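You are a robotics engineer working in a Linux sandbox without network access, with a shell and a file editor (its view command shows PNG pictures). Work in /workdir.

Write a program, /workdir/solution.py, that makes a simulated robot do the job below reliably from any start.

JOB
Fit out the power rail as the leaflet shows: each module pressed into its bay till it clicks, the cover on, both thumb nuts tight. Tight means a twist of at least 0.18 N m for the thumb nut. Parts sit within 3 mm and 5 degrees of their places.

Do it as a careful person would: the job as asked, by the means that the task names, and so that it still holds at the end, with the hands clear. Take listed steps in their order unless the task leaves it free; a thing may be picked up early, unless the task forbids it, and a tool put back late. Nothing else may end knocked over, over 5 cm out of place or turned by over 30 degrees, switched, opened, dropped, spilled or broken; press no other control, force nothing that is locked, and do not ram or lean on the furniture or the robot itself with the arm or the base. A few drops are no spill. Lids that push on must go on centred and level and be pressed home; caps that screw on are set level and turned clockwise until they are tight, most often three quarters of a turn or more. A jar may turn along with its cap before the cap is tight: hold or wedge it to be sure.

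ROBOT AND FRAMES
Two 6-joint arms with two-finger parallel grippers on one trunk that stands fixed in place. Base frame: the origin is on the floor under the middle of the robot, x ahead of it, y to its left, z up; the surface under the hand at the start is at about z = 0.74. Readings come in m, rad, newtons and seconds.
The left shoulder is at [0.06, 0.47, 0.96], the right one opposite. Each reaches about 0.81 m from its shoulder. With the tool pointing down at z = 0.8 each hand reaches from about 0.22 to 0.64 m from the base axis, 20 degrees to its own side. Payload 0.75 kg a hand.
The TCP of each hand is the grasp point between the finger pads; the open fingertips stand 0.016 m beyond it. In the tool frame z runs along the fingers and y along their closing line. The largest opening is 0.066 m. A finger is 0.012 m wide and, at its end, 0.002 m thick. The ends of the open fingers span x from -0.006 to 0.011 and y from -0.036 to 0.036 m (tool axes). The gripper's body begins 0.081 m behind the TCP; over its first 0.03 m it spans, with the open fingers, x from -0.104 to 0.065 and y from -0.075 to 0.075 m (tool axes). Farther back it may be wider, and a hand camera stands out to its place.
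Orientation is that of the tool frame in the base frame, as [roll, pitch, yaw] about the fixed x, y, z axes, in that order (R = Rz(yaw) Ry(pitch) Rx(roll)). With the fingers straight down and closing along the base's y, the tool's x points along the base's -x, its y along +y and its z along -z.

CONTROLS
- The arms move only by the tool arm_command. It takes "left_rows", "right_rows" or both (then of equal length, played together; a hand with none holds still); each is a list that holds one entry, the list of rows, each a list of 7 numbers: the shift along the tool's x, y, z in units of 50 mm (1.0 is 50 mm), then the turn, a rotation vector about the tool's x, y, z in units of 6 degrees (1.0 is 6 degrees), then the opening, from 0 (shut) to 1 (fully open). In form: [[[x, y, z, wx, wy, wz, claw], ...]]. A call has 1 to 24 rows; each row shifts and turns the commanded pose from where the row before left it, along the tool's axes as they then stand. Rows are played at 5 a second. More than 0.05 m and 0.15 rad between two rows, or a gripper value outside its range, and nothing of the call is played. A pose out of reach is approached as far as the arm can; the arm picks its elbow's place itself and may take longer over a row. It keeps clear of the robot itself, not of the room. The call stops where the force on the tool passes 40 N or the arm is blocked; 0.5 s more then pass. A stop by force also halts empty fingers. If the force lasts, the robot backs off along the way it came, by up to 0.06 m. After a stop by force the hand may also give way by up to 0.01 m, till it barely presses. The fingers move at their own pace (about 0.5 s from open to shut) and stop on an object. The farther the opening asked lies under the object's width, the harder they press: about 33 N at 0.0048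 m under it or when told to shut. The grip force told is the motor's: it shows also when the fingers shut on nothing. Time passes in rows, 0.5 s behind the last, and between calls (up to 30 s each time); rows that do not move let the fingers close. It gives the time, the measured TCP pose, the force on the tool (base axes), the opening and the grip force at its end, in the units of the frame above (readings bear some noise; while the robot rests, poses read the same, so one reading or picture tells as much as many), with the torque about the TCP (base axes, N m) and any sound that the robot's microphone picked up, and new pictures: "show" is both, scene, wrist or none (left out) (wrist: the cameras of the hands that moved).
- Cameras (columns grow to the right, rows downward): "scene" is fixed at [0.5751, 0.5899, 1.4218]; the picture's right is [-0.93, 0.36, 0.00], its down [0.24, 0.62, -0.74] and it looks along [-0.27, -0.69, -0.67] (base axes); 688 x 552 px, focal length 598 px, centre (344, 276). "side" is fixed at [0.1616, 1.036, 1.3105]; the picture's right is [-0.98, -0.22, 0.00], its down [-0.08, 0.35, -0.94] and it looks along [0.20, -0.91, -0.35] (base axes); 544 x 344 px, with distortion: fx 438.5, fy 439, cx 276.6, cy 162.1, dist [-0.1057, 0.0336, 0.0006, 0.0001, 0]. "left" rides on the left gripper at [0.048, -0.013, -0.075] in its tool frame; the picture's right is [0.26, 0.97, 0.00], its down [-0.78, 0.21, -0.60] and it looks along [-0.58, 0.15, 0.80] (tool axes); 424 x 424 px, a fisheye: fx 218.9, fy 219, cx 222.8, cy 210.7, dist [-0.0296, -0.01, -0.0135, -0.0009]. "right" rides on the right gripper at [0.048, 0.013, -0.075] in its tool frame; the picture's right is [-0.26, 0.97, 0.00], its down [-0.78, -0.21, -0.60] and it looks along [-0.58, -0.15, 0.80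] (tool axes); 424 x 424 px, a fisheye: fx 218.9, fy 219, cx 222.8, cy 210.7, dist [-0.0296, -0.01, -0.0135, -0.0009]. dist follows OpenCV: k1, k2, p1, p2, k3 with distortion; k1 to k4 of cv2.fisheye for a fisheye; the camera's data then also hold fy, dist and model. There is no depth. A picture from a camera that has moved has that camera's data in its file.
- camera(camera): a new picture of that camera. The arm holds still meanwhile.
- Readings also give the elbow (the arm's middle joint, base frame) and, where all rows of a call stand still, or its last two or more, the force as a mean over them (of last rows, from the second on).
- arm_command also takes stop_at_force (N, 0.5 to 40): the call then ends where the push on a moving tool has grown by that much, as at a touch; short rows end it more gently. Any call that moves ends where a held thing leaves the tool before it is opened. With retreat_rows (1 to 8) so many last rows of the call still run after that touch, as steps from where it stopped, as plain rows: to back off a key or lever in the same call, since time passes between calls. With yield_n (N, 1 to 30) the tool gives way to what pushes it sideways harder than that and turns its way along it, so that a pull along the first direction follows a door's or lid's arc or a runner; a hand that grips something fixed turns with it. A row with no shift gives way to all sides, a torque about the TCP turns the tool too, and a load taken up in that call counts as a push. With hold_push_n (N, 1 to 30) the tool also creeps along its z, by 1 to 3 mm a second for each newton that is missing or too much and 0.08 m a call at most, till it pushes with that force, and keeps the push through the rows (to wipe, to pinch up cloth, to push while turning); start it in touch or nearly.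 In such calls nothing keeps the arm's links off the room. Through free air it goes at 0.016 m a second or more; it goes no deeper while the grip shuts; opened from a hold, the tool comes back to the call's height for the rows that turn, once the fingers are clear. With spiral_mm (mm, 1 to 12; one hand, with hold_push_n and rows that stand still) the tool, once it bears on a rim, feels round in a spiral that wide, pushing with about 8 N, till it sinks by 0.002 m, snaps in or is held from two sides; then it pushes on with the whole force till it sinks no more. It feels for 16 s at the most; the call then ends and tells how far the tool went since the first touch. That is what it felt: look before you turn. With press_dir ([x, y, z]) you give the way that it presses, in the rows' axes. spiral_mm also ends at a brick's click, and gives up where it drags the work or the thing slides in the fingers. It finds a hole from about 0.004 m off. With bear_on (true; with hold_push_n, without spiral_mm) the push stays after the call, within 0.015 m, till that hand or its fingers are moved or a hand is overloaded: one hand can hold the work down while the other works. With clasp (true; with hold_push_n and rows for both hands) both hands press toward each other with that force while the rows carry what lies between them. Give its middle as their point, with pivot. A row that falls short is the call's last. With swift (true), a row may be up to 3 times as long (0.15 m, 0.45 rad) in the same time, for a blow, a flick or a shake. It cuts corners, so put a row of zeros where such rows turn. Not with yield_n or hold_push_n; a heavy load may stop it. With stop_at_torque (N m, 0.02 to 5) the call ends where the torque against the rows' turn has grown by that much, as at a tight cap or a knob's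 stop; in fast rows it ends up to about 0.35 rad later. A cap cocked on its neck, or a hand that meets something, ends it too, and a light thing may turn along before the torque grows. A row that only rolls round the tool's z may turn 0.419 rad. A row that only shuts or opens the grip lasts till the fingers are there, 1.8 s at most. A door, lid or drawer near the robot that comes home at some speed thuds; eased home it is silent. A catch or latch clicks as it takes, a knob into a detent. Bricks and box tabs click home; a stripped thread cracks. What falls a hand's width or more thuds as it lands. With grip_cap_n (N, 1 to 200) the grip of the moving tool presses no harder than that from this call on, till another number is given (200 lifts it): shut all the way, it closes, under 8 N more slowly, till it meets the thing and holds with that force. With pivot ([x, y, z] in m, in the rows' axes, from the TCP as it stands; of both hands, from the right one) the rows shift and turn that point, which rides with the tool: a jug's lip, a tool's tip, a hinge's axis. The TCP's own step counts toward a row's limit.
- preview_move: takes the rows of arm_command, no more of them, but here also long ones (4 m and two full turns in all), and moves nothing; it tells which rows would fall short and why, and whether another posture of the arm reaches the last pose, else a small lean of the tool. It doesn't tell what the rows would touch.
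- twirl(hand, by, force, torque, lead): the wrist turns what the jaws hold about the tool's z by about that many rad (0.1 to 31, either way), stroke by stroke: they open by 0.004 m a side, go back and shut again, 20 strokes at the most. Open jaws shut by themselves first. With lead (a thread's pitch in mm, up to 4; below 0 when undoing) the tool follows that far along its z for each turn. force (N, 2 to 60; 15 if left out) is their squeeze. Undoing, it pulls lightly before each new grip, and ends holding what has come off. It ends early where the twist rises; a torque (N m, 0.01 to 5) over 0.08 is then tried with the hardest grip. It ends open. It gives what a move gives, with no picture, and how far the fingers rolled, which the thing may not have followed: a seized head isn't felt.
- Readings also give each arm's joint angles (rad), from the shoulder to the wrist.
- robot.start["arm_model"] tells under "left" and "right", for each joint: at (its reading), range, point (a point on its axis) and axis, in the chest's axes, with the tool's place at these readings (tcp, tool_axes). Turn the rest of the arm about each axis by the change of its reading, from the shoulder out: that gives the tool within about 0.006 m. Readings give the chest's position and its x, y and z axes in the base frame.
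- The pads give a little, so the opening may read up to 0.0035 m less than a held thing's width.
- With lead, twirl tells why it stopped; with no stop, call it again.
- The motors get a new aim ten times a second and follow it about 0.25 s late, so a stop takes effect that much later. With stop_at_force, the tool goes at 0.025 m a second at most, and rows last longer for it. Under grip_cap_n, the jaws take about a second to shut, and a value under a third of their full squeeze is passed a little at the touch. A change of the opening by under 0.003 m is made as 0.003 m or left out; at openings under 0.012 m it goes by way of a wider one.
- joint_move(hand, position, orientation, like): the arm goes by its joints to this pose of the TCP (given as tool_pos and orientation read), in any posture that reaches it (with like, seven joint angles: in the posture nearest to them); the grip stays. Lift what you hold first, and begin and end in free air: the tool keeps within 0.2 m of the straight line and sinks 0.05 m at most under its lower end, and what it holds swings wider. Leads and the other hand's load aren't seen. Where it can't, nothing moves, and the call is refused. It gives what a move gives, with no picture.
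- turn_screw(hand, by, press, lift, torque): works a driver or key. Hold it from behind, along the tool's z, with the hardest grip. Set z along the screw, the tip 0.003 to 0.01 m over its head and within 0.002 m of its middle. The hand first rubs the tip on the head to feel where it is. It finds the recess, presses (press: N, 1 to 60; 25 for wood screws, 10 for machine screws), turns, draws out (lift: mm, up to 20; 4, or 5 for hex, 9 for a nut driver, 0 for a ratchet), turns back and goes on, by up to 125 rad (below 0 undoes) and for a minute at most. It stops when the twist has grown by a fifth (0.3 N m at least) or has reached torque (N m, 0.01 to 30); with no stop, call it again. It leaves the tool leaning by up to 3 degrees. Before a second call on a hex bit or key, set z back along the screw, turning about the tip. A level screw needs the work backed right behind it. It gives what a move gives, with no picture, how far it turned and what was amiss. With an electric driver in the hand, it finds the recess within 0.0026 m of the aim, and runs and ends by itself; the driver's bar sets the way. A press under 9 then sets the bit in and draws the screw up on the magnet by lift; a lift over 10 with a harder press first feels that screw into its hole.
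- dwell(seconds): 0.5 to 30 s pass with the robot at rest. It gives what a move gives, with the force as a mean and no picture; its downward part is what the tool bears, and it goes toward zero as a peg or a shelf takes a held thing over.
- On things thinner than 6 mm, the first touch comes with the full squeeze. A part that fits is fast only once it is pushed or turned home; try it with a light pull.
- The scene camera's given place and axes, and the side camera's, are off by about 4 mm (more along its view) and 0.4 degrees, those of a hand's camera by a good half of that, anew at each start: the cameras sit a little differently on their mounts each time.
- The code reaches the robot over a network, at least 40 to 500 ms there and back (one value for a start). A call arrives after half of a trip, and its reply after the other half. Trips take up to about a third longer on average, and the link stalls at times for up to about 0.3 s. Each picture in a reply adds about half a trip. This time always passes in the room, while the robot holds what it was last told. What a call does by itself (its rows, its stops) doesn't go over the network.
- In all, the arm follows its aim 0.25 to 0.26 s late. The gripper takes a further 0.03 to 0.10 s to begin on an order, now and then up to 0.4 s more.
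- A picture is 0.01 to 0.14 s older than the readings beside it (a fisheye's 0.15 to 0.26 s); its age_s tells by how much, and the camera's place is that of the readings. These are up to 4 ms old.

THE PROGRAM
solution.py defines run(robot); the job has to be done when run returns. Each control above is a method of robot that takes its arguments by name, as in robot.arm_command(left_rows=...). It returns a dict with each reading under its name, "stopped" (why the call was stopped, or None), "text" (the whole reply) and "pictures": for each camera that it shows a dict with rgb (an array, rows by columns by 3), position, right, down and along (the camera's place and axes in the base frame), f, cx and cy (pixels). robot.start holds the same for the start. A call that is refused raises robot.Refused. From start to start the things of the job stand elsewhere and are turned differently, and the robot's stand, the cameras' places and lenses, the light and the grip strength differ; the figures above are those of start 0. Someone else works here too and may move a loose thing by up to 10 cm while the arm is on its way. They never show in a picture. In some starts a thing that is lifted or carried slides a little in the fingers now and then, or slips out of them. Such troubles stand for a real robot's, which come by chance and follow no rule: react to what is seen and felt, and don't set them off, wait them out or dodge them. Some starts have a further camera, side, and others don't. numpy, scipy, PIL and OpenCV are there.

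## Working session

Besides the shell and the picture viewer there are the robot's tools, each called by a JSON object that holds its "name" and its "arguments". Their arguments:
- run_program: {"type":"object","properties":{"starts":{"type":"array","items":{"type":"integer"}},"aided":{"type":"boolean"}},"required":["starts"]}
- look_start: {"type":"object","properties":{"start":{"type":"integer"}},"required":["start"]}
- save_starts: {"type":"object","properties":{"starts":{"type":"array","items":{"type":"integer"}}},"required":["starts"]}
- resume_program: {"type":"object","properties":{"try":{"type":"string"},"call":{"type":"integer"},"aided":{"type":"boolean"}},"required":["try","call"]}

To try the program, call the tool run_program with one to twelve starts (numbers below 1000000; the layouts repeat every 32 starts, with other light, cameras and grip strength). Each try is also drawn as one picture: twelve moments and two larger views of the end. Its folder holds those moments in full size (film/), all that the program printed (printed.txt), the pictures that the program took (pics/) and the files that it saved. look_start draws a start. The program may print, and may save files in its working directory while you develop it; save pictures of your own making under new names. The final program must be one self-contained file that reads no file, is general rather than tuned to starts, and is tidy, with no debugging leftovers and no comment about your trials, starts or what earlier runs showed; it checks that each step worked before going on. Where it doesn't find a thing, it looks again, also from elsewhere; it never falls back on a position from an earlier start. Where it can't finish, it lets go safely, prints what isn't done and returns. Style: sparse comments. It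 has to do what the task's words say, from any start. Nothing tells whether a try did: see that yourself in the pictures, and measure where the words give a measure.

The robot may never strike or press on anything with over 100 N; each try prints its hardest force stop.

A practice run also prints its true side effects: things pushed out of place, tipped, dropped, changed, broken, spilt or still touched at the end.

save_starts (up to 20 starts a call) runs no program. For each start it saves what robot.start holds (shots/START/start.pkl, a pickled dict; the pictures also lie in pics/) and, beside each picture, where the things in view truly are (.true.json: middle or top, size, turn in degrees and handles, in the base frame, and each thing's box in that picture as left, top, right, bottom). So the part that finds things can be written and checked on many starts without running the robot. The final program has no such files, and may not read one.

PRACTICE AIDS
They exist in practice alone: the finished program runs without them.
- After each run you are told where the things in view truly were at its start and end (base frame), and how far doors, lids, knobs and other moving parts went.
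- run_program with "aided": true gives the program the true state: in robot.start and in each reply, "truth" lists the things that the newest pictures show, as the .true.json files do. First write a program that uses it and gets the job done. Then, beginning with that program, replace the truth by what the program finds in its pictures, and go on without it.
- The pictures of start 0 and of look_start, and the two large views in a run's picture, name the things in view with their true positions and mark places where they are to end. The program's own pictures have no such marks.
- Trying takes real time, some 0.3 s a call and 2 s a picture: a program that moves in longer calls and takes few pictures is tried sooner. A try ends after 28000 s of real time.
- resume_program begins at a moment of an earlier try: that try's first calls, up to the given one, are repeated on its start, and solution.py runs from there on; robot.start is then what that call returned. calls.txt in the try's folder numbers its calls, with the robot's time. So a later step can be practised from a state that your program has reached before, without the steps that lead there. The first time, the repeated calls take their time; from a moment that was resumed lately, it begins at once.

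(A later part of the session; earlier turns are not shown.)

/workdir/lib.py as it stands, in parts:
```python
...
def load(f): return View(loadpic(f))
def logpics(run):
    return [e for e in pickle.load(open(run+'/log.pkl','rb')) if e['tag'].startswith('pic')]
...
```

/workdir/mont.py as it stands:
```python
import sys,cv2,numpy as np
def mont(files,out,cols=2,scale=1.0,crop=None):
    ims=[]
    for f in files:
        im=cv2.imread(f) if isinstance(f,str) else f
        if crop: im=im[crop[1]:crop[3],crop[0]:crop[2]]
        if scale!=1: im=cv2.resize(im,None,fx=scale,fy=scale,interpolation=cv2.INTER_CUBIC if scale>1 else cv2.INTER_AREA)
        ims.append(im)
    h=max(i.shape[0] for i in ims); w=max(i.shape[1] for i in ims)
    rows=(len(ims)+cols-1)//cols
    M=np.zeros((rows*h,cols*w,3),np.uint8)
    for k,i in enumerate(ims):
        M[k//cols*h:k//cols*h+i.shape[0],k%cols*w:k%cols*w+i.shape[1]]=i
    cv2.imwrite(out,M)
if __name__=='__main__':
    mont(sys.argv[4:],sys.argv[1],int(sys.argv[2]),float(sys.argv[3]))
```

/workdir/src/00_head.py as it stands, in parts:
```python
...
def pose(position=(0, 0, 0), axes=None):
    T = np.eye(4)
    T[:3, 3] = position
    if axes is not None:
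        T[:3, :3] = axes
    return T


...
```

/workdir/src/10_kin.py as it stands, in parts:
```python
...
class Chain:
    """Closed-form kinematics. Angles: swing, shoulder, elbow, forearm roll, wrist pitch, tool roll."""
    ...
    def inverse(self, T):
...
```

```bash
cd /workdir && cat > t.py <<'E'
from lib import *
def read(r,h): return pose(r[h+'_tool_pos'],Rotation.from_euler('xyz',r[h+'_orientation']).as_matrix())
st=pickle.load(open('shots/6/start.pkl','rb'))
np.set_printoptions(precision=1,suppress=True,linewidth=220,formatter={'float':lambda v:f'{v:6.1f}'})
L=pickle.load(open('runs/005_start6/log.pkl','rb'))
prev={}
for e in L:
    if e['tag']!='move': continue
    h=e['h']; c=Chain(st,h); q=c.inverse(read(e['r'],h)); qc=c.inverse(e['cmd']); qr=np.array(e['r'][h+'_joint angles'])[c.JOINTS]*c.sign
    T=read(e['r'],h); r=np.linalg.norm(T[:2,3]-c.shoulder[:2])
    print(h[0],f'{r:.2f}','dcmd',np.clip((qc-prev.get(h,qc))*1e3,-999,999),'dq',np.clip((q-e['q0'])*1e3,-999,999),'lag',(q-qc)*1e3)
    prev[h]=qc
E
python3 t.py | cut -c1-170 | head -120
```

```text
r 0.31 dcmd [   0.0    0.0    0.0    0.0    0.0    0.0] dq [-435.9 -462.4  761.0    4.1 -293.8 -435.1] lag [   0.4   16.5   -8.5    4.3    7.8   -2.4]
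l 0.61 dcmd [   0.0    0.0    0.0    0.0    0.0    0.0] dq [ -46.3  639.4 -360.4  438.0 -625.6 -254.2] lag [   4.4   -3.7   -2.0   -9.8   14.6   10.3]
l 0.61 dcmd [  -4.4    5.0   14.0    9.8  -14.6  -10.3] dq [  -4.8    1.8    2.1    8.5  -14.6   -8.9] lag [   4.0   -6.9  -13.9  -11.1   14.6   11.7]
l 0.61 dcmd [   7.4    1.9   -0.1    1.3   -0.0   -1.4] dq [   1.6    1.2   12.2   10.2  -14.3   -8.5] lag [  -1.8   -7.5   -1.6   -2.1    0.3    4.6]
l 0.61 dcmd [  -7.0    0.7  -15.9  -19.1   14.6   17.7] dq [  -1.7    1.7  -10.3  -17.0   12.7   13.6] lag [   3.5   -6.5    4.0   -0.1   -1.6    0.5]
l 0.61 dcmd [   5.9  -37.5   -2.0   19.1    1.6  -17.7] dq [   0.3   -0.4   -1.3   15.2    2.2  -12.9] lag [  -2.0   30.6    4.7   -3.9   -1.0    5.3]
l 0.61 dcmd [   0.2   -0.6   -0.7  -11.0   -0.6   11.2] dq [   0.3    0.0   -2.5   -8.4    2.3    2.7] lag [  -2.0   31.3    2.9   -1.3    1.9   -3.1]
l 0.61 dcmd [  -0.0   -0.7   18.6    1.2  -15.6    3.7] dq [   1.0   -1.3    2.2   -2.7   -7.7    6.7] lag [  -0.9   30.7  -13.5   -5.2    9.7   -0.1]
l 0.61 dcmd [  -7.1    0.2   -0.2   10.4   15.9  -15.7] dq [  -3.7    0.3    3.3   14.0   10.0  -14.0] lag [   2.5   30.8  -10.0   -1.6    3.8    1.7]
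l 0.61 dcmd [   5.6   -0.1  -18.2   -3.9  -10.7    5.4] dq [   1.7    0.3   -6.6   -9.8   -3.5    9.6] lag [  -1.4   31.3    1.5   -7.5   11.1    5.9]
l 0.62 dcmd [  -4.5   -0.5   18.2    6.2   -1.3   -6.0] dq [  -0.3   -1.4    1.9    5.5   -6.8   -3.7] lag [   2.8   30.3  -14.7   -8.3    5.6    8.1]
l 0.61 dcmd [  -0.4   37.7    1.2    0.8    7.2   -2.2] dq [  -0.4   -0.1   14.6    7.7   -0.7  -10.1] lag [   2.8   -7.5   -1.4   -1.3   -2.4    0.3]
l 0.61 dcmd [   0.0    1.0  -16.3   -6.9    6.2    7.9] dq [  -1.7    3.2  -13.3   -2.5   13.8    4.5] lag [   1.0   -5.3    1.5    3.1    5.3   -3.1]
l 0.62 dcmd [   4.2  -37.9    0.0   -4.4  -13.4    3.4] dq [   1.8    1.0   -3.3  -10.8  -13.3    9.1] lag [  -1.3   33.5   -1.7   -3.3    5.4    2.6]
l 0.62 dcmd [   4.1   -7.5   15.7   11.8  -13.2  -16.1] dq [   4.7   -2.4    8.9   14.1  -13.5  -17.2] lag [  -0.7   38.6   -8.6   -1.0    5.1    1.5]
l 0.62 dcmd [  -4.2   -5.1    6.9   -7.3    0.3    6.7] dq [  -0.4   -4.4    6.6   -2.7   -2.3    4.0] lag [   3.1   39.2   -8.9    3.7    2.5   -1.2]
l 0.61 dcmd [  -0.3   -0.6    0.3   -4.6    2.6    2.6] dq [  -1.7   -1.6    2.9    0.7    0.9   -0.7] lag [   1.6   38.3   -6.2    9.0    0.8   -4.5]
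l 0.61 dcmd [  -2.5   -8.2   23.2    0.8  -21.8  -14.3] dq [  -0.9   -6.3   18.0   -4.9  -14.2   -9.5] lag [   3.3   40.2  -11.4    3.3    8.4    0.3]
l 0.61 dcmd [  -0.2   -1.9    2.6    9.9   -3.3    1.2] dq [  -1.0   -1.4    0.2    4.3   -0.7   -1.4] lag [   2.4   40.6  -13.8   -2.4   11.1   -2.3]
l 0.61 dcmd [   4.0   -0.5    2.3    1.5   -2.7    2.6] dq [  -0.1   -2.3    4.7   -0.2   -3.3    1.8] lag [  -1.6   38.8  -11.4   -4.1   10.4   -3.0]
l 0.61 dcmd [   0.9   45.9  -15.3    1.7    0.7    0.7] dq [   1.3   -1.0    2.0    4.6  -12.3    1.4] lag [  -1.3   -8.2    5.9   -1.1   -2.5   -2.3]
l 0.61 dcmd [  -0.4    2.8   -4.4  -13.1   12.9   -0.7] dq [   0.2    2.6   -3.7  -10.6   12.5    1.0] lag [  -0.6   -8.4    6.6    1.4   -2.9   -0.6]
l 0.61 dcmd [  -4.5    0.2   -0.7   11.4    0.4   -1.7] dq [  -0.6    1.6   -2.4    2.8    2.5   -1.2] lag [   3.3   -7.0    4.9   -7.2   -0.8   -0.1]
l 0.61 dcmd [  -2.1    2.4   -0.5   19.1    6.9   -8.6] dq [  -3.5    4.5   -6.0   22.6   10.8   -4.4] lag [   1.9   -4.9   -0.6   -3.8    3.1    4.1]
l 0.61 dcmd [   4.5  -47.2   16.4   -8.6  -13.3   -3.9] dq [   1.2   -2.3    3.2  -10.6   -6.7   -1.4] lag [  -1.4   40.0  -13.8   -5.8    9.7    6.6]
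l 0.61 dcmd [   0.1   -1.3    2.3    7.1    0.7   -2.5] dq [   0.5   -2.6    7.1    6.8   -5.1   -2.9] lag [  -1.1   38.6   -9.0   -6.0    4.0    6.2]
l 0.61 dcmd [  -0.3   44.9  -18.7    0.3    6.6    0.4] dq [   0.5    2.0   -9.1   -1.6    3.7    1.4] lag [  -0.2   -4.2    0.6   -8.0    1.1    7.2]
l 0.61 dcmd [  -3.0  -43.5   13.9    1.9    2.1   -1.0] dq [   0.1    0.3    1.5    2.6    4.5   -0.5] lag [   2.9   39.6  -11.8   -7.3    3.5    7.7]
l 0.61 dcmd [  -0.9   -1.0    2.9   -0.7   -8.7   -0.5] dq [  -0.2   -2.8    8.1    1.5  -10.9   -2.2] lag [   3.6   37.8   -6.6   -5.1    1.3    6.0]
l 0.61 dcmd [   6.2   43.0    0.3   -0.9   -3.1   -5.1] dq [   0.2    1.7   -1.2    0.5    3.5   -2.9] lag [  -2.5   -3.5   -8.1   -3.8    7.9    8.1]
l 0.61 dcmd [   1.1  -42.1    1.5   -1.3   -6.6   -1.5] dq [   0.8   -0.7    1.8    1.7   -1.3   -8.5] lag [  -2.8   37.8   -7.8   -0.7   13.3    1.2]
l 0.61 dcmd [   0.3   -0.0   -0.3   -3.1   -5.4    9.3] dq [  -0.4   -0.3   -0.8   -0.5   -4.7    3.8] lag [  -3.5   37.6   -8.3    1.9   13.9   -4.3]
l 0.61 dcmd [   0.7    0.3    0.5   -2.6   -0.6    3.2] dq [   0.8   -0.5   -0.5   -3.1   -2.4    2.1] lag [  -3.4   36.8   -9.2    1.5   12.1   -5.4]
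l 0.61 dcmd [  -0.1   41.0    0.9    0.5   10.4    1.1] dq [   1.5    2.7    0.1   -6.0    4.1   10.0] lag [  -1.9   -1.6  -10.0   -5.0    5.7    3.6]
l 0.61 dcmd [  -7.0  -41.3    0.8    7.5  -10.4  -13.5] dq [  -3.6   -1.5    2.3   14.4   -6.3  -19.3] lag [   1.6   38.3   -8.5    1.9    9.8   -2.2]
l 0.61 dcmd [  -0.6   40.7  -13.1   -5.7   15.7   10.1] dq [   0.4    1.3   -3.6   -9.8    6.4   15.0] lag [   2.6   -1.2    1.0   -2.2    0.6    2.8]
l 0.61 dcmd [  -1.0  -39.8   -0.3    4.1    5.1   -8.2] dq [  -2.2   -1.2    1.1    7.6    7.4  -13.6] lag [   1.3   37.5    2.4    1.2    2.8   -2.6]
l 0.61 dcmd [   6.0   39.4   -1.4   -3.4   -9.2    5.4] dq [   1.2    0.5   -3.4   -6.8   -6.2   11.5] lag [  -3.4   -1.4    0.4   -2.1    5.9    3.6]
l 0.61 dcmd [   0.0    0.2   10.9    3.3    7.0   -6.2] dq [   0.7    0.1    4.4    2.2   -1.6   -6.6] lag [  -2.7   -1.5   -6.1   -3.3   -2.8    3.1]
l 0.61 dcmd [  -4.7    0.1   -9.0    1.1    5.6    0.5] dq [   0.7    0.5   -0.6   -2.4    8.5    1.3] lag [   2.8   -1.2    2.3   -6.8    0.2    3.9]
l 0.61 dcmd [  -1.5   -0.3   -1.8    3.6   -8.6   -0.8] dq [  -0.1   -0.1   -5.5    1.7    0.2    1.7] lag [   4.1   -0.9   -1.3   -8.7    9.0    6.4]
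l 0.61 dcmd [  -9.0    3.1   -1.0   26.2   19.2  -27.9] dq [ -10.1    1.8   -1.4   25.9   11.4  -26.7] lag [   3.1   -2.3   -1.8   -8.9    1.2    7.6]
l 0.61 dcmd [   7.5    0.9    0.4    0.2   -1.0   -1.2] dq [   1.1   -0.1    0.9    5.4   -1.9   -5.3] lag [  -3.4   -3.3   -1.3   -3.7    0.3    3.5]
l 0.61 dcmd [  -0.0    1.0   -0.5   -6.8    0.9    4.1] dq [   0.4    0.5   -1.5   -5.2    2.2    4.8] lag [  -3.0   -3.8   -2.3   -2.2    1.7    4.1]
l 0.61 dcmd [  -6.5    0.5    4.8    0.1   -1.3   -0.7] dq [  -0.8    0.8   -0.8    0.3    0.3   -0.9] lag [   2.7   -3.5   -7.8   -2.0    3.3    3.9]
l 0.61 dcmd [   0.4   -0.3    1.8   -0.2   -7.3    0.2] dq [  -0.5    3.0   -0.7   -0.5    0.1   -0.9] lag [   1.8   -0.1  -10.3   -2.3   10.8    2.8]
l 0.61 dcmd [   6.1  -41.0    2.5    0.3   -1.8    1.1] dq [   1.6   -2.5    6.1    0.5   -8.3   -2.0] lag [  -2.6   38.4   -6.7   -2.1    4.2   -0.2]
l 0.61 dcmd [   3.0   49.6  -30.0  -15.0   30.6    5.8] dq [   3.4    7.1  -24.1  -16.9   28.5   11.2] lag [  -2.2   -4.1   -0.8   -4.0    2.2    5.2]
l 0.61 dcmd [  -0.4    0.7   -1.0    1.9   -1.0   -7.8] dq [  -0.2    0.5   -0.5    3.3    0.6  -11.6] lag [  -2.1   -4.4   -0.4   -2.6    3.7    1.4]
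l 0.61 dcmd [  -0.1    0.2   -0.5   -1.4   -2.0    6.2] dq [   0.1    0.4   -0.4   -0.0   -0.0    0.1] lag [  -1.8   -4.2   -0.3   -1.2    5.7   -4.6]
l 0.61 dcmd [  -0.3   -0.2   -0.0   -1.4   -1.5    6.0] dq [   0.2    0.2   -0.4    0.1    0.4    6.1] lag [  -1.4   -3.8   -0.7    0.3    7.6   -4.6]
l 0.61 dcmd [  -4.5  -42.5    0.4   -1.5   -1.9   -0.1] dq [  -0.0    0.1   -0.9   -7.2   -0.7    8.1] lag [   3.1   38.8   -1.9   -5.4    8.9    3.6]
l 0.61 dcmd [  -0.4   -0.5    6.0    9.2   -1.2   -8.2] dq [  -0.1   -1.6    1.2    0.8   -6.2    1.2] lag [   3.4   37.7   -6.7  -13.8    3.9   13.0]
l 0.61 dcmd [  11.0   -0.8    2.3   -0.8   -7.4  -10.7] dq [   4.9    1.2   -2.5    6.2    0.1  -16.2] lag [  -2.6   39.7  -11.5   -6.8   11.4    7.6]
l 0.61 dcmd [   0.4   -2.0    4.7   -9.8   -2.6   17.6] dq [   1.0   -0.7    0.2   -5.4   -2.6   11.2] lag [  -1.9   41.0  -16.0   -2.4   11.4    1.2]
l 0.61 dcmd [  -6.0   -1.3    4.5   -1.6    0.0  -12.1] dq [  -0.4   -3.6   12.0    0.0   -5.7   -6.9] lag [   3.6   38.7   -8.5   -0.8    5.7    6.4]
l 0.61 dcmd [  -0.2   45.4  -15.6   -1.6    9.2    1.2] dq [  -1.5    0.3   -0.2   -0.1   -0.3   -3.0] lag [   2.4   -6.3    6.9    0.7   -3.8    2.2]
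l 0.61 dcmd [   6.2    2.0   -7.3   -1.5    6.0    5.2] dq [   1.5    5.4  -15.1   -6.0   13.0    4.2] lag [  -2.3   -2.9   -0.9   -3.8    3.3    1.3]
l 0.62 dcmd [  -0.3  -45.1   15.4   14.5  -15.2   -0.1] dq [   3.1    0.6   -2.1    9.3   -7.0    1.9] lag [   1.0   42.8  -18.4   -9.0   11.5    3.2]
l 0.61 dcmd [  -9.7  -11.5   25.9   11.3   -9.4  -14.2] dq [  -6.2  -12.0   29.0   12.9  -12.1  -11.1] lag [   4.5   42.2  -15.4   -7.4    8.7    6.4]
l 0.61 dcmd [  -0.9   45.7  -17.5   -1.5    8.2    0.0] dq [  -0.7   -1.5    2.8    2.0   -3.1   -3.2] lag [   4.6   -5.0    4.9   -3.8   -2.6    3.1]
l 0.61 dcmd [  -0.1    2.0   -5.8   -5.0    5.8    5.1] dq [   0.1    3.5  -11.0   -5.0   11.6    3.4] lag [   4.8   -3.4   -0.2   -3.8    3.2    1.4]
l 0.61 dcmd [  -0.2  -47.2   20.3    1.4  -11.3   -0.2] dq [  -2.4   -1.3    3.9    3.3   -3.0    1.7] lag [   2.6   42.4  -16.6   -1.9   11.4    3.3]
l 0.61 dcmd [   7.2   -0.2    1.2   -1.9   -2.7   -1.8] dq [   2.2   -3.5    5.9   -4.8   -3.8   -0.3] lag [  -2.4   39.1  -11.9   -4.7   10.3    4.8]
l 0.61 dcmd [   0.0   45.9  -16.4    5.5    1.1   -1.5] dq [   0.5    1.1   -2.4    5.8   -4.4   -2.8] lag [  -1.9   -5.6    2.1   -4.4    4.8    3.6]
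l 0.39 dcmd [ 710.1 -472.7  745.8 -506.3   76.6  999.0] dq [ 712.1 -438.0  733.6 -515.9   71.3  999.0] lag [   0.1   29.1  -10.1  -14.0   -0.5   11.6]
l 0.39 dcmd [  -0.0  126.2   45.9   -0.0 -172.1   -0.0] dq [   0.7   90.2   47.9   -2.9 -167.1    2.5] lag [   0.7   -7.0   -8.1  -16.9    4.5   14.1]
l 0.39 dcmd [   0.0    0.0    0.0    0.0    0.0    0.0] dq [  -0.1   -0.3    1.9   -0.0   -1.6   -0.0] lag [   0.7   -7.3   -6.2  -16.9    2.9   14.1]
l 0.39 dcmd [   0.0    0.0    0.0    0.0    0.0    0.0] dq [  -0.5    3.9   -0.7    1.1    1.8   -1.3] lag [   0.2   -3.3   -6.9  -15.8    4.7   12.8]
l 0.39 dcmd [   0.0    0.0    0.0    0.0    0.0    0.0] dq [  -0.3   -0.0    1.4   -0.0   -1.4   -0.3] lag [  -0.1   -3.3   -5.5  -15.8    3.3   12.6]
l 0.39 dcmd [   0.0    0.0    0.0    0.0    0.0    0.0] dq [  -0.5    0.5    0.0    1.3    0.5   -1.4] lag [  -0.6   -2.9   -5.4  -14.5    3.8   11.1]
l 0.49 dcmd [ -50.9   68.1    0.5  246.4 -583.7 -278.5] dq [ -49.8   64.9   -1.0  217.2 -582.8 -255.0] lag [   0.5   -6.0   -6.9  -43.7    4.7   34.6]
l 0.49 dcmd [  -0.0   76.8   -0.7  133.2  -72.5 -135.1] dq [   1.0   75.8    0.7   80.7  -71.4  -80.1] lag [   1.5   -7.0   -5.4  -96.1    5.9   89.6]
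l 0.49 dcmd [   0.0   13.2   -1.1   35.3  -11.2  -35.6] dq [  -0.6   12.6    0.9   41.5  -11.0  -42.2] lag [   0.9   -7.7   -3.5  -90.0    6.1   83.1]
l 0.49 dcmd [   0.0   13.4   -1.4   41.5  -10.9  -41.8] dq [  -1.1   11.9    0.6   52.0  -12.9  -53.1] lag [  -0.2   -9.1   -1.5  -79.5    4.1   71.8]
l 0.49 dcmd [   0.0   13.5   -1.6   49.3  -10.5  -49.6] dq [   1.1   13.6   -1.9   18.2   -9.8  -17.7] lag [   0.8   -9.0   -1.7 -110.5    4.8  103.7]
l 0.49 dcmd [   0.0   13.6   -1.9   59.1  -10.0  -59.4] dq [  -1.3    0.7    0.6   39.8   -2.6  -40.8] lag [  -0.5  -21.9    0.8 -129.8   12.3  122.3]
l 0.49 dcmd [   0.0   13.7   -2.2   71.5   -9.5  -71.8] dq [  -1.0    2.6   -0.6   53.6   -4.7  -54.2] lag [  -1.5  -33.0    2.3 -147.7   17.1  139.8]
l 0.49 dcmd [   0.0   13.8   -2.5   87.2   -8.8  -87.4] dq [  -6.6    0.5   -0.4   59.9   -4.4  -63.6] lag [  -8.2  -46.3    4.4 -174.9   21.5  163.7]
l 0.50 dcmd [   0.0   13.9   -2.7  106.7   -8.0 -107.0] dq [   3.1    0.7   -0.3   31.5   -5.7  -27.8] lag [  -5.1  -59.5    6.9 -250.1   23.7  242.8]
l 0.50 dcmd [   0.0   14.0   -3.0  130.1   -6.9 -130.3] dq [   0.2    3.4   -0.6   65.5   -5.2  -66.0] lag [  -4.8  -70.2    9.4 -314.6   25.4  307.2]
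l 0.50 dcmd [   0.0   14.1   -3.3  155.9   -5.5 -156.2] dq [  -1.3    2.3   -1.1   67.6   -3.0  -69.3] lag [  -6.1  -81.9   11.5 -402.9   27.9  394.1]
l 0.50 dcmd [   0.0   14.2   -3.6  180.3   -3.8 -180.5] dq [  -2.6    0.6    0.1   88.3    0.0  -92.8] lag [  -8.7  -95.5   15.1 -494.9   31.7  481.8]
l 0.50 dcmd [   0.0   14.2   -3.8  196.7   -1.8 -196.9] dq [   0.5    1.0   -1.2   96.8   -9.5  -96.0] lag [  -8.2 -108.7   17.8 -594.8   24.0  582.8]
l 0.50 dcmd [   0.0   14.3   -4.1  199.0    0.2 -199.3] dq [   0.3    3.7    1.6  132.7   -6.1 -132.3] lag [  -7.9 -119.3   23.5 -661.1   17.7  649.8]
l 0.50 dcmd [   0.0   14.4   -4.4  186.4    2.1 -186.7] dq [  -1.6    4.0   -1.8  138.7   -1.1 -143.9] lag [  -9.5 -129.7   26.1 -708.9   14.5  692.5]
l 0.50 dcmd [   0.0   14.5   -4.7  163.7    3.7 -164.0] dq [  -0.6    1.3   -1.2  102.5   -1.6 -106.9] lag [ -10.1 -142.9   29.5 -770.1    9.1  749.5]
l 0.50 dcmd [   0.0 -194.6   40.3 -999.0   80.8  999.0] dq [  -0.5 -164.6   17.7 -942.7  128.4  947.9] lag [ -10.6 -112.9    6.9  -50.3   56.8   30.9]
l 0.50 dcmd [   0.0  109.0  -16.4  580.5  -75.8 -582.9] dq [   0.1   65.7    1.6  295.5  -82.3 -299.6] lag [ -10.5 -156.2   24.9 -335.3   50.2  314.2]
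l 0.50 dcmd [ -10.5 -156.2   24.9 -335.3   50.2  314.2] dq [   0.6    1.2    0.1   -2.9   -2.0    4.9] lag [   0.6    1.2    0.1   -2.9   -2.0    4.9]
l 0.50 dcmd [   0.0  -74.3   -4.8 -254.8   70.1  257.5] dq [  -0.6  -37.8    1.6 -256.6   60.6  255.6] lag [  -0.1   37.7    6.6   -4.6  -11.6    3.0]
l 0.50 dcmd [   0.0   29.1    3.1   75.4  -29.6  -76.5] dq [  -0.8    0.5   -2.0   72.8  -16.9  -71.4] lag [  -0.9    9.2    1.4   -7.3    1.1    8.1]
l 0.51 dcmd [   0.0    0.0    0.0    0.0    0.0    0.0] dq [  -0.6  136.8  -12.6  999.0  -86.9 -999.0] lag [  -1.4  146.0  -11.1 1179.8  -85.8 -1200.7]
l 0.51 dcmd [   0.0    0.0    0.0    0.0    0.0    0.0] dq [  -0.1   -0.3    0.1   -2.9    0.4   -0.5] lag [  -1.6  145.7  -11.1 1176.9  -85.4 -1201.2]
l 0.50 dcmd [   0.0  -71.0  -10.8 -152.6   76.5  155.3] dq [   0.3  -55.5   12.3 -780.1   20.4  784.0] lag [  -1.3  161.2   12.0  549.4 -141.5 -572.5]
l 0.50 dcmd [   0.0 -214.8 -141.4 -172.6  350.1  184.8] dq [   0.5 -268.3  -54.8 -672.3  308.0  681.2] lag [  -0.8  107.7   98.6   49.8 -183.6  -76.1]
l 0.32 dcmd [-279.6 -296.2  186.6 -120.2  703.3 -179.8] dq [-280.3 -318.6  203.4 -168.5  679.0 -117.4] lag [  -1.4   85.3  115.5    1.5 -207.9  -13.7]
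r 0.37 dcmd [ 154.4  425.5  -22.4    0.0 -403.1  154.4] dq [ 151.0  393.7   -5.9    1.7 -403.4  149.5] lag [  -2.9  -15.3    8.0    6.0    7.5   -7.3]
r 0.38 dcmd [   0.0   44.3   15.6    0.0  -59.9    0.0] dq [   0.9   44.5    1.9    0.6  -61.4    0.1] lag [  -2.1  -15.1   -5.6    6.6    6.1   -7.2]
r 0.37 dcmd [   0.0    0.0    0.0    0.0    0.0    0.0] dq [   0.5    1.5   -0.8   -0.6    2.0    0.9] lag [  -1.6  -13.6   -6.4    6.0    8.1   -6.3]
r 0.37 dcmd [   0.0    0.0    0.0    0.0    0.0    0.0] dq [  -0.1    1.4    1.2    1.6   -1.0   -1.0] lag [  -1.6  -12.2   -5.2    7.6    7.1   -7.2]
r 0.37 dcmd [   0.0    0.0    0.0    0.0    0.0    0.0] dq [   1.5    0.2    0.5   -6.0   -0.0    6.4] lag [  -0.1  -12.0   -4.7    1.6    7.1   -0.8]
r 0.37 dcmd [   0.0    0.0    0.0    0.0    0.0    0.0] dq [  -0.4    0.4    0.7    2.2   -2.3   -1.9] lag [  -0.6  -11.6   -4.0    3.8    4.8   -2.8]
r 0.37 dcmd [   0.0 -225.2 -178.5   -0.0  403.7    0.0] dq [   1.2 -194.8 -163.4    4.6  389.2   -3.3] lag [   0.6   18.8   11.2    8.4   -9.7   -6.0]
r 0.47 dcmd [ 122.4  391.2 -306.2    0.0  -85.0  471.4] dq [ 118.6  364.9 -316.2   -7.2  -66.6  474.4] lag [  -3.1   -7.5    1.1    1.2    8.7   -3.1]
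r 0.47 dcmd [   0.0    0.0    0.0   -0.0    0.0 -999.0] dq [   3.5    4.2   -7.6    1.9   -0.9 -999.0] lag [   0.4   -3.3   -6.4    3.0    7.8   -0.7]
r 0.47 dcmd [   0.0    0.0    0.0    0.0    0.0 -999.0] dq [  -0.4    0.6    0.1   -1.3   -1.9 -999.0] lag [  -0.0   -2.7   -6.3    1.8    5.8   -0.8]
r 0.31 dcmd [-276.8 -635.8  491.6   -0.0  144.2  999.0] dq [-273.8 -616.1  490.9    4.5  136.5  999.0] lag [   3.0   17.0   -6.9    6.3   -1.9   -4.4]
```

```bash
cd /workdir && grep -v "^settle" runs/005_start6/printed.txt | cut -c1-700 | head -80; ls runs/005_start6; head -20 runs/005_start6/calls.txt | cut -c1-200; python3 - <<'E'
import pickle
L=pickle.load(open('/workdir/runs/005_start6/log.pkl','rb'))
for e in L:
    if e['tag']=='move' and e['r']['stopped']: print(e['r']); print()
E
```

```text
left hand would fall short: row 2 (row 2: joint 2 at its end (1 is at the shoulder); short by 0.09 m and 0.0 rad; no clear posture reaches the last pose from here)
above pos [551.7 428.4 773.9] err [ 1.7 -1.6  3.9] [-0.7 -0.1  0.1] eq [  1.5  -7.   -5.4 -96.1   5.9  89.6] F [-1.0, -0.3, 2.6] T [0.06, 0.19, 0.01] 
down pos [551.1 428.6 768.7] err [ 1.1 -1.4  3.7] [-0.6 -0.   0.1] eq [  0.9  -7.7  -3.5 -90.    6.1  83.1] F [-0.4, -0.4, 2.8] T [0.08, 0.19, 0.05] 
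down pos [551.  428.4 764.1] err [ 1.  -1.6  4.1] [-0.6 -0.1  0.2] eq [ -0.2  -9.1  -1.5 -79.5   4.1  71.8] F [-1.1, -0.1, 2.8] T [0.09, 0.2, 0.06] 
down pos [550.8 428.6 758.9] err [ 0.8 -1.4  3.9] [-0.6 -0.   0.1] eq [   0.8   -9.    -1.7 -110.5    4.8  103.7] F [-4.1, 1.4, 5.5] T [0.04, 0.19, 0.05] 
down pos [551.1 428.5 758.8] err [ 1.1 -1.5  8.8] [-0.5 -0.2  0.2] eq [  -0.5  -21.9    0.8 -129.8   12.3  122.3] F [-14.9, 1.3, 16.5] T [0.1, 0.46, 0.08] 
down pos [552.  428.5 758.4] err [ 2.  -1.5 13.4] [-0.4 -0.5  0.2] eq [  -1.5  -33.     2.3 -147.7   17.1  139.8] F [-23.8, 2.5, 26.8] T [0.15, 0.66, 0.08] 
down pos [553.  425.7 759. ] err [ 3.  -4.3 19. ] [-0.4 -0.9  0.1] eq [  -8.2  -46.3    4.4 -174.9   21.5  163.7] F [-0.6, 0.8, 6.8] T [-0.09, -0.15, -0.1] stopped in row 3 (left hand): the force on the tool passed its limit at 42 N (the readings are from after the stop); the commanded pose is now the measured one
down pos [554.2 427.  759.4] err [ 4.2 -3.  24.4] [-0.4 -1.2  0.1] eq [  -5.1  -59.5    6.9 -250.1   23.7  242.8] F [-2.5, -0.3, 3.3] T [0.1, 0.18, 0.08] 
down pos [555.1 427.4 758.7] err [ 5.1 -2.6 28.7] [-0.3 -1.5  0.2] eq [  -4.8  -70.2    9.4 -314.6   25.4  307.2] F [-13.3, -0.9, 15.2] T [0.13, 0.38, 0.1] 
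down pos [556.1 427.2 758.5] err [ 6.1 -2.8 33.5] [-0.3 -1.8  0.3] eq [  -6.1  -81.9   11.5 -402.9   27.9  394.1] F [-20.5, 0.3, 22.1] T [0.13, 0.49, 0.15] 
down pos [556.8 426.9 758.8] err [ 6.8 -3.1 38.8] [-0.2 -2.1  0.5] eq [  -8.7  -95.5   15.1 -494.9   31.7  481.8] F [-6.6, 0.4, 7.4] T [-0.05, 0.04, -0.07] stopped in row 3 (left hand): the force on the tool passed its limit at 41 N (the readings are from after the stop); the commanded pose is now the measured one
down pos [559.1 426.5 759.9] err [ 9.1 -3.5 44.9] [-0.3 -2.8  0.4] eq [  -8.2 -108.7   17.8 -594.8   24.   582.8] F [-1.1, -0.5, 2.4] T [0.11, 0.13, 0.1] 
down pos [559.6 426.7 758.8] err [ 9.6 -3.3 48.8] [-0.3 -3.1  0.4] eq [  -7.9 -119.3   23.5 -661.1   17.7  649.8] F [-10.0, -0.9, 11.8] T [0.16, 0.27, 0.15] 
down pos [561.  426.4 758.3] err [11.  -3.6 53.3] [-0.3 -3.5  0.7] eq [  -9.5 -129.7   26.1 -708.9   14.5  692.5] F [-19.9, 0.4, 20.9] T [0.22, 0.41, 0.18] 
down pos [562.4 426.1 758.8] err [12.4 -3.9 58.8] [-0.5 -3.9  0.9] eq [ -10.1 -142.9   29.5 -770.1    9.1  749.5] F [-4.8, 1.1, 7.7] T [-0.07, 0.06, -0.1] stopped in row 3 (left hand): the force on the tool passed its limit at 40 N (the readings are from after the stop); the commanded pose is now the measured one
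back pos [556.1 426.4 818.1] err [ 6.1 -3.6 48.1] [-0.4 -2.9  0.8] eq [ -10.6 -112.9    6.9  -50.3   56.8   30.9] F [5.1, -0.5, -4.2] T [0.0, -0.14, -0.03] 
touch pos [560.9 426.5 795. ] err [10.9 -3.5 65. ] [-0.5 -4.4  1. ] eq [ -10.5 -156.2   24.9 -335.3   50.2  314.2] F [-1.2, 0.5, 1.9] T [0.06, 0.14, 0.08] 
clock: 109.7
left_tool_pos: [0.5609, 0.4265, 0.795]
left_orientation: [-3.131, 0.6, -3.119]
left_contact_force: [-1.2, 0.5, 1.9]
left_torque: [0.06, 0.14, 0.08]
left_finger_gap: 0.0
left_grip_force: 0.0
left_joint angles: [0.113, 0.517, 0.0, 1.937, -0.616, 0.113, 0.724]
left_elbow: [0.2591, 0.4482, 1.1919]
right_tool_pos: [0.3296, -0.3298, 0.9808]
right_orientation: [3.135, -0.004, 3.141]
right_contact_force: [1.1, -0.1, -0.6]
right_torque: [-0.01, 0.01, 0.02]
right_finger_gap: 0.0661
right_grip_force: 0.0
right_joint angles: [0.475, -0.143, 0.0, 2.0, 0.007, 1.285, 0.473]
right_elbow: [0.0738,
rest pos [560.9 426.5 794.5] err [ 0.   0.  -0.5] [-0.   0.  -0.1] eq [ 0.6  1.2  0.1 -2.9 -2.   4.9] F [-0.8, 0.3, 2.2] T [0.07, 0.15, 0.08] 
up30 pos [554.6 426.2 805.2] err [ -6.3  -0.3 -19.8] [-0.   1.9 -0.1] eq [ -0.1  37.7   6.6  -4.6 -11.6   3. ] F [1.5, 0.2, -3.2] T [-0.06, -0.16, -0.08] 
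down12 pos [558.7 426.2 807.8] err [-2.2 -0.3 -5.2] [ 0.1  0.7 -0.1] eq [-0.9  9.2  1.4 -7.3  1.1  8.1] F [-2.8, 0.0, 2.2] T [0.03, 0.16, 0.07] 
hold pos [563.2 425.8 758.7] err [  2.3  -0.7 -54.3] [-0.5 -0.4  0.7] eq [   -1.4   146.    -11.1  1179.8   -85.8 -1200.7] F [-0.3, 0.4, 6.5] T [-0.13, -0.02, -0.14] stopped in row 13 (left hand): the force on the tool passed its limit at 45 N (the readings are from after the stop); the commanded pose is now the measured one
clock: 116.6
left_tool_pos: [0.5632, 0.4258, 0.7587]
left_orientation: [-3.12, 0.607, -3.1]
left_contact_force: [-0.3, 0.4, 6.5]
left_mean force: [-5.48, 0.34, 5.34]
left_torque: [-0.13, -0.02, -0.14]
left_finger_gap: 0.0
left_grip_force: 0.1
left_joint angles: [0.113, 0.616, 0.0, 1.923, -1.607, 0.066, 1.733]
left_elbow: [0.2812, 0.4448, 1.17]
right_tool_pos: [0.3295, -0.3298, 0.9809]
right_orientation: [3.135, -0.002, 3.141]
right_contact_force: [0.4, 0.9, -0.4]
right_mean force: [0.27, 0.21, -0.06]
right_torque: [0.01, 0.0, -0.02]
right_finger_gap: 0.0661
right_grip_force: 0.0
right_joint an
rest pos [563.2 425.8 758.8] err [  2.3  -0.7 -54.2] [-0.6 -0.4  0.9] eq [   -1.6   145.7   -11.1  1176.9   -85.4 -1201.2] F [-2.3, 0.3, 2.4] T [-0.05, 0.03, -0.1] 
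up30 pos [558.6 426.1 776.2] err [ -2.3  -0.4 -66.8] [-0.5  0.7  0.8] eq [  -1.3  161.2   12.   549.4 -141.5 -572.5] F [3.0, -0.2, -4.1] T [-0.09, -0.11, -0.09] 
up120 pos [557.6 426.4 892.6] err [ -3.3  -0.1 -70.4] [-0.5  1.2  0.9] eq [  -0.8  107.7   98.6   49.8 -183.6  -76.1] F [0.4, -0.7, -3.5] T [-0.03, -0.18, 0.0] 
calls.txt
film
film.png
log.pkl
pics
printed.txt
solution.py
1 2.4 s arm_command
2 5.9 s arm_command
3 6.9 s arm_command
4 8.0 s arm_command
5 9.1 s arm_command
6 10.1 s arm_command
7 11.2 s arm_command
8 12.3 s arm_command
9 13.3 s arm_command
10 14.4 s arm_command
11 15.4 s arm_command
12 16.5 s arm_command
13 17.5 s arm_command
14 18.6 s arm_command
15 19.6 s arm_command
16 20.7 s arm_command
17 21.8 s arm_command
18 22.8 s arm_command
19 23.9 s arm_command
20 24.9 s arm_command
{'stopped': 'stopped in row 3 (left hand): the force on the tool passed its limit at 42 N (the readings are from after the stop); the commanded pose is now the measured one', 'text': "clock: 96.0\nleft_tool_pos: [0.553, 0.4257, 0.759]\nleft_orientation: [-3.133, 0.539, -3.135]\nleft_contact_force: [-0.6, 0.8, 6.8]\nleft_mean force: [-26.74, 0.68, 30.29]\nleft_torque: [-0.09, -0.15, -0.1]\nleft_finger_gap: 0.0\nleft_grip_force: 0.1\nleft_joint angles: [0.11, 0.599, 0.0, 1.922, -0.55, 0.098, 0.646]\nleft_elbow: [0.277, 0.4459, 1.174]\nright_tool_pos: [0.3296, -0.3297, 0.9807]\nright_orientation: [3.136, -0.003, -3.141]\nright_contact_force: [-0.3, 0.1, 0.0]\nright_mean force: [0.15, 0.1, -0.09]\nright_torque: [0.01, -0.04, -0.05]\nright_finger_gap: 0.0661\nright_grip_force: 0.0\nright_joint angles: [0.475, -0.143, 0.0, 2.0, 0.007, 1.285, 0.473]\nright_elbow: [0.0751, -0.4629, 1.265]\nleft joints allow a turn about the tool's z of: [3.84, -2.618]\nchest position: [-0.0001, 0.0001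, 0.9601]\nchest axes: [[1.0, -0.0001, 0.0001], [0.0001, 1.0, 0.0002], [-0.0001, -0.0002, 1.0]]\nstops so far: 1, the hardest at 42 N\nstopped in row 3 (left hand): the force on the tool passed its limit at 42 N (the readings are from after the stop); the commanded pose is now the measured one", 'clock': 96.0, 'left_tool_pos': [0.553, 0.4257, 0.759], 'left_orientation': [-3.133, 0.539, -3.135], 'left_contact_force': [-0.6, 0.8, 6.8], 'left_mean force': [-26.74, 0.68, 30.29], 'left_torque': [-0.09, -0.15, -0.1], 'left_finger_gap': 0.0, 'left_grip_force': 0.1, 'left_joint angles': [0.11, 0.599, 0.0, 1.922, -0.55, 0.098, 0.646], 'left_elbow': [0.277, 0.4459, 1.174], 'right_tool_pos': [0.3296, -0.3297, 0.9807], 'right_orientation': [3.136, -0.003, -3.141], 'right_contact_force': [-0.3, 0.1, 0.0], 'right_mean force': [0.15, 0.1, -0.09], 'right_torque': [0.01, -0.04, -0.05], 'right_finger_gap': 0.0661, 'right_grip_force': 0.0, 'right_joint angles': [0.475, -0.143, 0.0, 2.0, 0.007, 1.285, 0.473], 'right_elbow': [0.0751, -0.4629, 1.265], "left joints allow a turn about the tool's z of": [3.84, -2.618], 'chest position': [-0.0001, 0.0001, 0.9601], 'chest axes': [[1.0, -0.0001, 0.0001], [0.0001, 1.0, 0.0002], [-0.0001, -0.0002, 1.0]], 'stops so far': '1, the hardest at 42 N', 'stopped in row 3 (left hand)': 'the force on the tool passed its limit at 42 N (the readings are from after the stop); the commanded pose is now the measured one', 'pictures': {}}

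{'stopped': 'stopped in row 3 (left hand): the force on the tool passed its limit at 41 N (the readings are from after the stop); the commanded pose is now the measured one', 'text': "clock: 100.9\nleft_tool_pos: [0.5568, 0.4269, 0.7588]\nleft_orientation: [-3.138, 0.56, -3.131]\nleft_contact_force: [-6.6, 0.4, 7.4]\nleft_mean force: [-25.88, -0.24, 27.79]\nleft_torque: [-0.05, 0.04, -0.07]\nleft_finger_gap: 0.0\nleft_grip_force: 0.1\nleft_joint angles: [0.11, 0.606, 0.0, 1.92, -0.784, 0.084, 0.883]\nleft_elbow: [0.2779, 0.446, 1.1727]\nright_tool_pos: [0.3296, -0.3298, 0.9807]\nright_orientation: [3.136, -0.003, -3.141]\nright_contact_force: [0.5, -0.7, -1.0]\nright_mean force: [0.39, 0.28, -0.41]\nright_torque: [-0.02, 0.0, -0.02]\nright_finger_gap: 0.0661\nright_grip_force: 0.1\nright_joint angles: [0.475, -0.143, 0.0, 2.0, 0.007, 1.285, 0.473]\nright_elbow: [0.0738, -0.4631, 1.2649]\nleft joints allow a turn about the tool's z of: [4.189, -2.269]\nchest position: [-0.0003, 0.0, 0.9601]\nchest axes: [[1.0, -0.0001, 0.0004], [0.0001, 1.0, 0.0002], [-0.0004, -0.0002, 1.0]]\nstops so far: 2, the hardest at 42 N\nstopped in row 3 (left hand): the force on the tool passed its limit at 41 N (the readings are from after the stop); the commanded pose is now the measured one", 'clock': 100.9, 'left_tool_pos': [0.5568, 0.4269, 0.7588], 'left_orientation': [-3.138, 0.56, -3.131], 'left_contact_force': [-6.6, 0.4, 7.4], 'left_mean force': [-25.88, -0.24, 27.79], 'left_torque': [-0.05, 0.04, -0.07], 'left_finger_gap': 0.0, 'left_grip_force': 0.1, 'left_joint angles': [0.11, 0.606, 0.0, 1.92, -0.784, 0.084, 0.883], 'left_elbow': [0.2779, 0.446, 1.1727], 'right_tool_pos': [0.3296, -0.3298, 0.9807], 'right_orientation': [3.136, -0.003, -3.141], 'right_contact_force': [0.5, -0.7, -1.0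], 'right_mean force': [0.39, 0.28, -0.41], 'right_torque': [-0.02, 0.0, -0.02], 'right_finger_gap': 0.0661, 'right_grip_force': 0.1, 'right_joint angles': [0.475, -0.143, 0.0, 2.0, 0.007, 1.285, 0.473], 'right_elbow': [0.0738, -0.4631, 1.2649], "left joints allow a turn about the tool's z of": [4.189, -2.269], 'chest position': [-0.0003, 0.0, 0.9601], 'chest axes': [[1.0, -0.0001, 0.0004], [0.0001, 1.0, 0.0002], [-0.0004, -0.0002, 1.0]], 'stops so far': '2, the hardest at 42 N', 'stopped in row 3 (left hand)': 'the force on the tool passed its limit at 41 N (the readings are from after the stop); the commanded pose is now the measured one', 'pictures': {}}

{'stopped': 'stopped in row 3 (left hand): the force on the tool passed its limit at 40 N (the readings are from after the stop); the commanded pose is now the measured one', 'text': "clock: 105.8\nleft_tool_pos: [0.5624, 0.4261, 0.7588]\nleft_orientation: [-3.131, 0.592, -3.121]\nleft_contact_force: [-4.8, 1.1, 7.7]\nleft_mean force: [-26.69, 0.45, 28.47]\nleft_torque: [-0.07, 0.06, -0.1]\nleft_finger_gap: 0.0\nleft_grip_force: 0.4\nleft_joint angles: [0.113, 0.616, 0.0, 1.916, -1.244, 0.068, 1.353]\nleft_elbow: [0.2802, 0.4451, 1.171]\nright_tool_pos: [0.3296, -0.3298, 0.9808]\nright_orientation: [3.135, -0.004, 3.141]\nright_contact_force: [0.7, 0.3, -0.4]\nright_mean force: [0.01, 0.09, -0.26]\nright_torque: [0.0, 0.0, 0.0]\nright_finger_gap: 0.0661\nright_grip_force: 0.0\nright_joint angles: [0.475, -0.143, 0.0, 2.0, 0.007, 1.285, 0.473]\nright_elbow: [0.0738, -0.4631, 1.2649]\nleft joints allow a turn about the tool's z of: [4.538, -1.92]\nchest position: [-0.0003, 0.0, 0.96]\nchest axes: [[1.0, -0.0001, 0.0004], [0.0001, 1.0, 0.0001], [-0.0004, -0.0001, 1.0]]\nstops so far: 3, the hardest at 42 N\nstopped in row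 3 (left hand): the force on the tool passed its limit at 40 N (the readings are from after the stop); the commanded pose is now the measured one", 'clock': 105.8, 'left_tool_pos': [0.5624, 0.4261, 0.7588], 'left_orientation': [-3.131, 0.592, -3.121], 'left_contact_force': [-4.8, 1.1, 7.7], 'left_mean force': [-26.69, 0.45, 28.47], 'left_torque': [-0.07, 0.06, -0.1], 'left_finger_gap': 0.0, 'left_grip_force': 0.4, 'left_joint angles': [0.113, 0.616, 0.0, 1.916, -1.244, 0.068, 1.353], 'left_elbow': [0.2802, 0.4451, 1.171], 'right_tool_pos': [0.3296, -0.3298, 0.9808], 'right_orientation': [3.135, -0.004, 3.141], 'right_contact_force': [0.7, 0.3, -0.4], 'right_mean force': [0.01, 0.09, -0.26], 'right_torque': [0.0, 0.0, 0.0], 'right_finger_gap': 0.0661, 'right_grip_force': 0.0, 'right_joint angles': [0.475, -0.143, 0.0, 2.0, 0.007, 1.285, 0.473], 'right_elbow': [0.0738, -0.4631, 1.2649], "left joints allow a turn about the tool's z of": [4.538, -1.92], 'chest position': [-0.0003, 0.0, 0.96], 'chest axes': [[1.0, -0.0001, 0.0004], [0.0001, 1.0, 0.0001], [-0.0004, -0.0001, 1.0]], 'stops so far': '3, the hardest at 42 N', 'stopped in row 3 (left hand)': 'the force on the tool passed its limit at 40 N (the readings are from after the stop); the commanded pose is now the measured one', 'pictures': {}}

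{'stopped': 'stopped in row 13 (left hand): the force on the tool passed its limit at 45 N (the readings are from after the stop); the commanded pose is now the measured one', 'text': "clock: 116.6\nleft_tool_pos: [0.5632, 0.4258, 0.7587]\nleft_orientation: [-3.12, 0.607, -3.1]\nleft_contact_force: [-0.3, 0.4, 6.5]\nleft_mean force: [-5.48, 0.34, 5.34]\nleft_torque: [-0.13, -0.02, -0.14]\nleft_finger_gap: 0.0\nleft_grip_force: 0.1\nleft_joint angles: [0.113, 0.616, 0.0, 1.923, -1.607, 0.066, 1.733]\nleft_elbow: [0.2812, 0.4448, 1.17]\nright_tool_pos: [0.3295, -0.3298, 0.9809]\nright_orientation: [3.135, -0.002, 3.141]\nright_contact_force: [0.4, 0.9, -0.4]\nright_mean force: [0.27, 0.21, -0.06]\nright_torque: [0.01, 0.0, -0.02]\nright_finger_gap: 0.0661\nright_grip_force: 0.0\nright_joint angles: [0.475, -0.143, 0.0, 2.0, 0.007, 1.285, 0.473]\nright_elbow: [0.0738, -0.4631, 1.2649]\nleft joints allow a turn about the tool's z of: [5.061, -1.396]\nchest position: [-0.0, -0.0001, 0.9599]\nchest axes: [[1.0, -0.0001, 0.0001], [0.0001, 1.0, 0.0001], [-0.0001, -0.0001, 1.0]]\nstops so far: 4, the hardest at 45 N\nstopped in row 13 (left hand): the force on the tool passed its limit at 45 N (the readings are from after the stop); the commanded pose is now the measured one", 'clock': 116.6, 'left_tool_pos': [0.5632, 0.4258, 0.7587], 'left_orientation': [-3.12, 0.607, -3.1], 'left_contact_force': [-0.3, 0.4, 6.5], 'left_mean force': [-5.48, 0.34, 5.34], 'left_torque': [-0.13, -0.02, -0.14], 'left_finger_gap': 0.0, 'left_grip_force': 0.1, 'left_joint angles': [0.113, 0.616, 0.0, 1.923, -1.607, 0.066, 1.733], 'left_elbow': [0.2812, 0.4448, 1.17], 'right_tool_pos': [0.3295, -0.3298, 0.9809], 'right_orientation': [3.135, -0.002, 3.141], 'right_contact_force': [0.4, 0.9, -0.4], 'right_mean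 force': [0.27, 0.21, -0.06], 'right_torque': [0.01, 0.0, -0.02], 'right_finger_gap': 0.0661, 'right_grip_force': 0.0, 'right_joint angles': [0.475, -0.143, 0.0, 2.0, 0.007, 1.285, 0.473], 'right_elbow': [0.0738, -0.4631, 1.2649], "left joints allow a turn about the tool's z of": [5.061, -1.396], 'chest position': [-0.0, -0.0001, 0.9599], 'chest axes': [[1.0, -0.0001, 0.0001], [0.0001, 1.0, 0.0001], [-0.0001, -0.0001, 1.0]], 'stops so far': '4, the hardest at 45 N', 'stopped in row 13 (left hand)': 'the force on the tool passed its limit at 45 N (the readings are from after the stop); the commanded pose is now the measured one', 'pictures': {}}
```

```bash
cd /workdir && cat > t.py <<'E'
from geo import *
P=logpics('runs/004_start1')
def crop(i,u,v,r,s):
    im=list(P[i]['r']['pictures'].values())[0]['rgb'][:,:,::-1][max(v-r,0):v+r,u-r:u+r]
    return cv2.resize(np.uint8(255*(im/255)**.8),(s,s),interpolation=cv2.INTER_CUBIC)
mont([crop(21,213,144,32,400),crop(12,229,153,32,400),crop(20,78,117,25,400),crop(10,370,75,25,400),crop(10,231,132,60,400),crop(20,213,152,55,400),crop(13,241,120,55,400),crop(11,234,135,60,400)],'v/a.png',4)
E
python3 t.py
```

```text
(no output)
```

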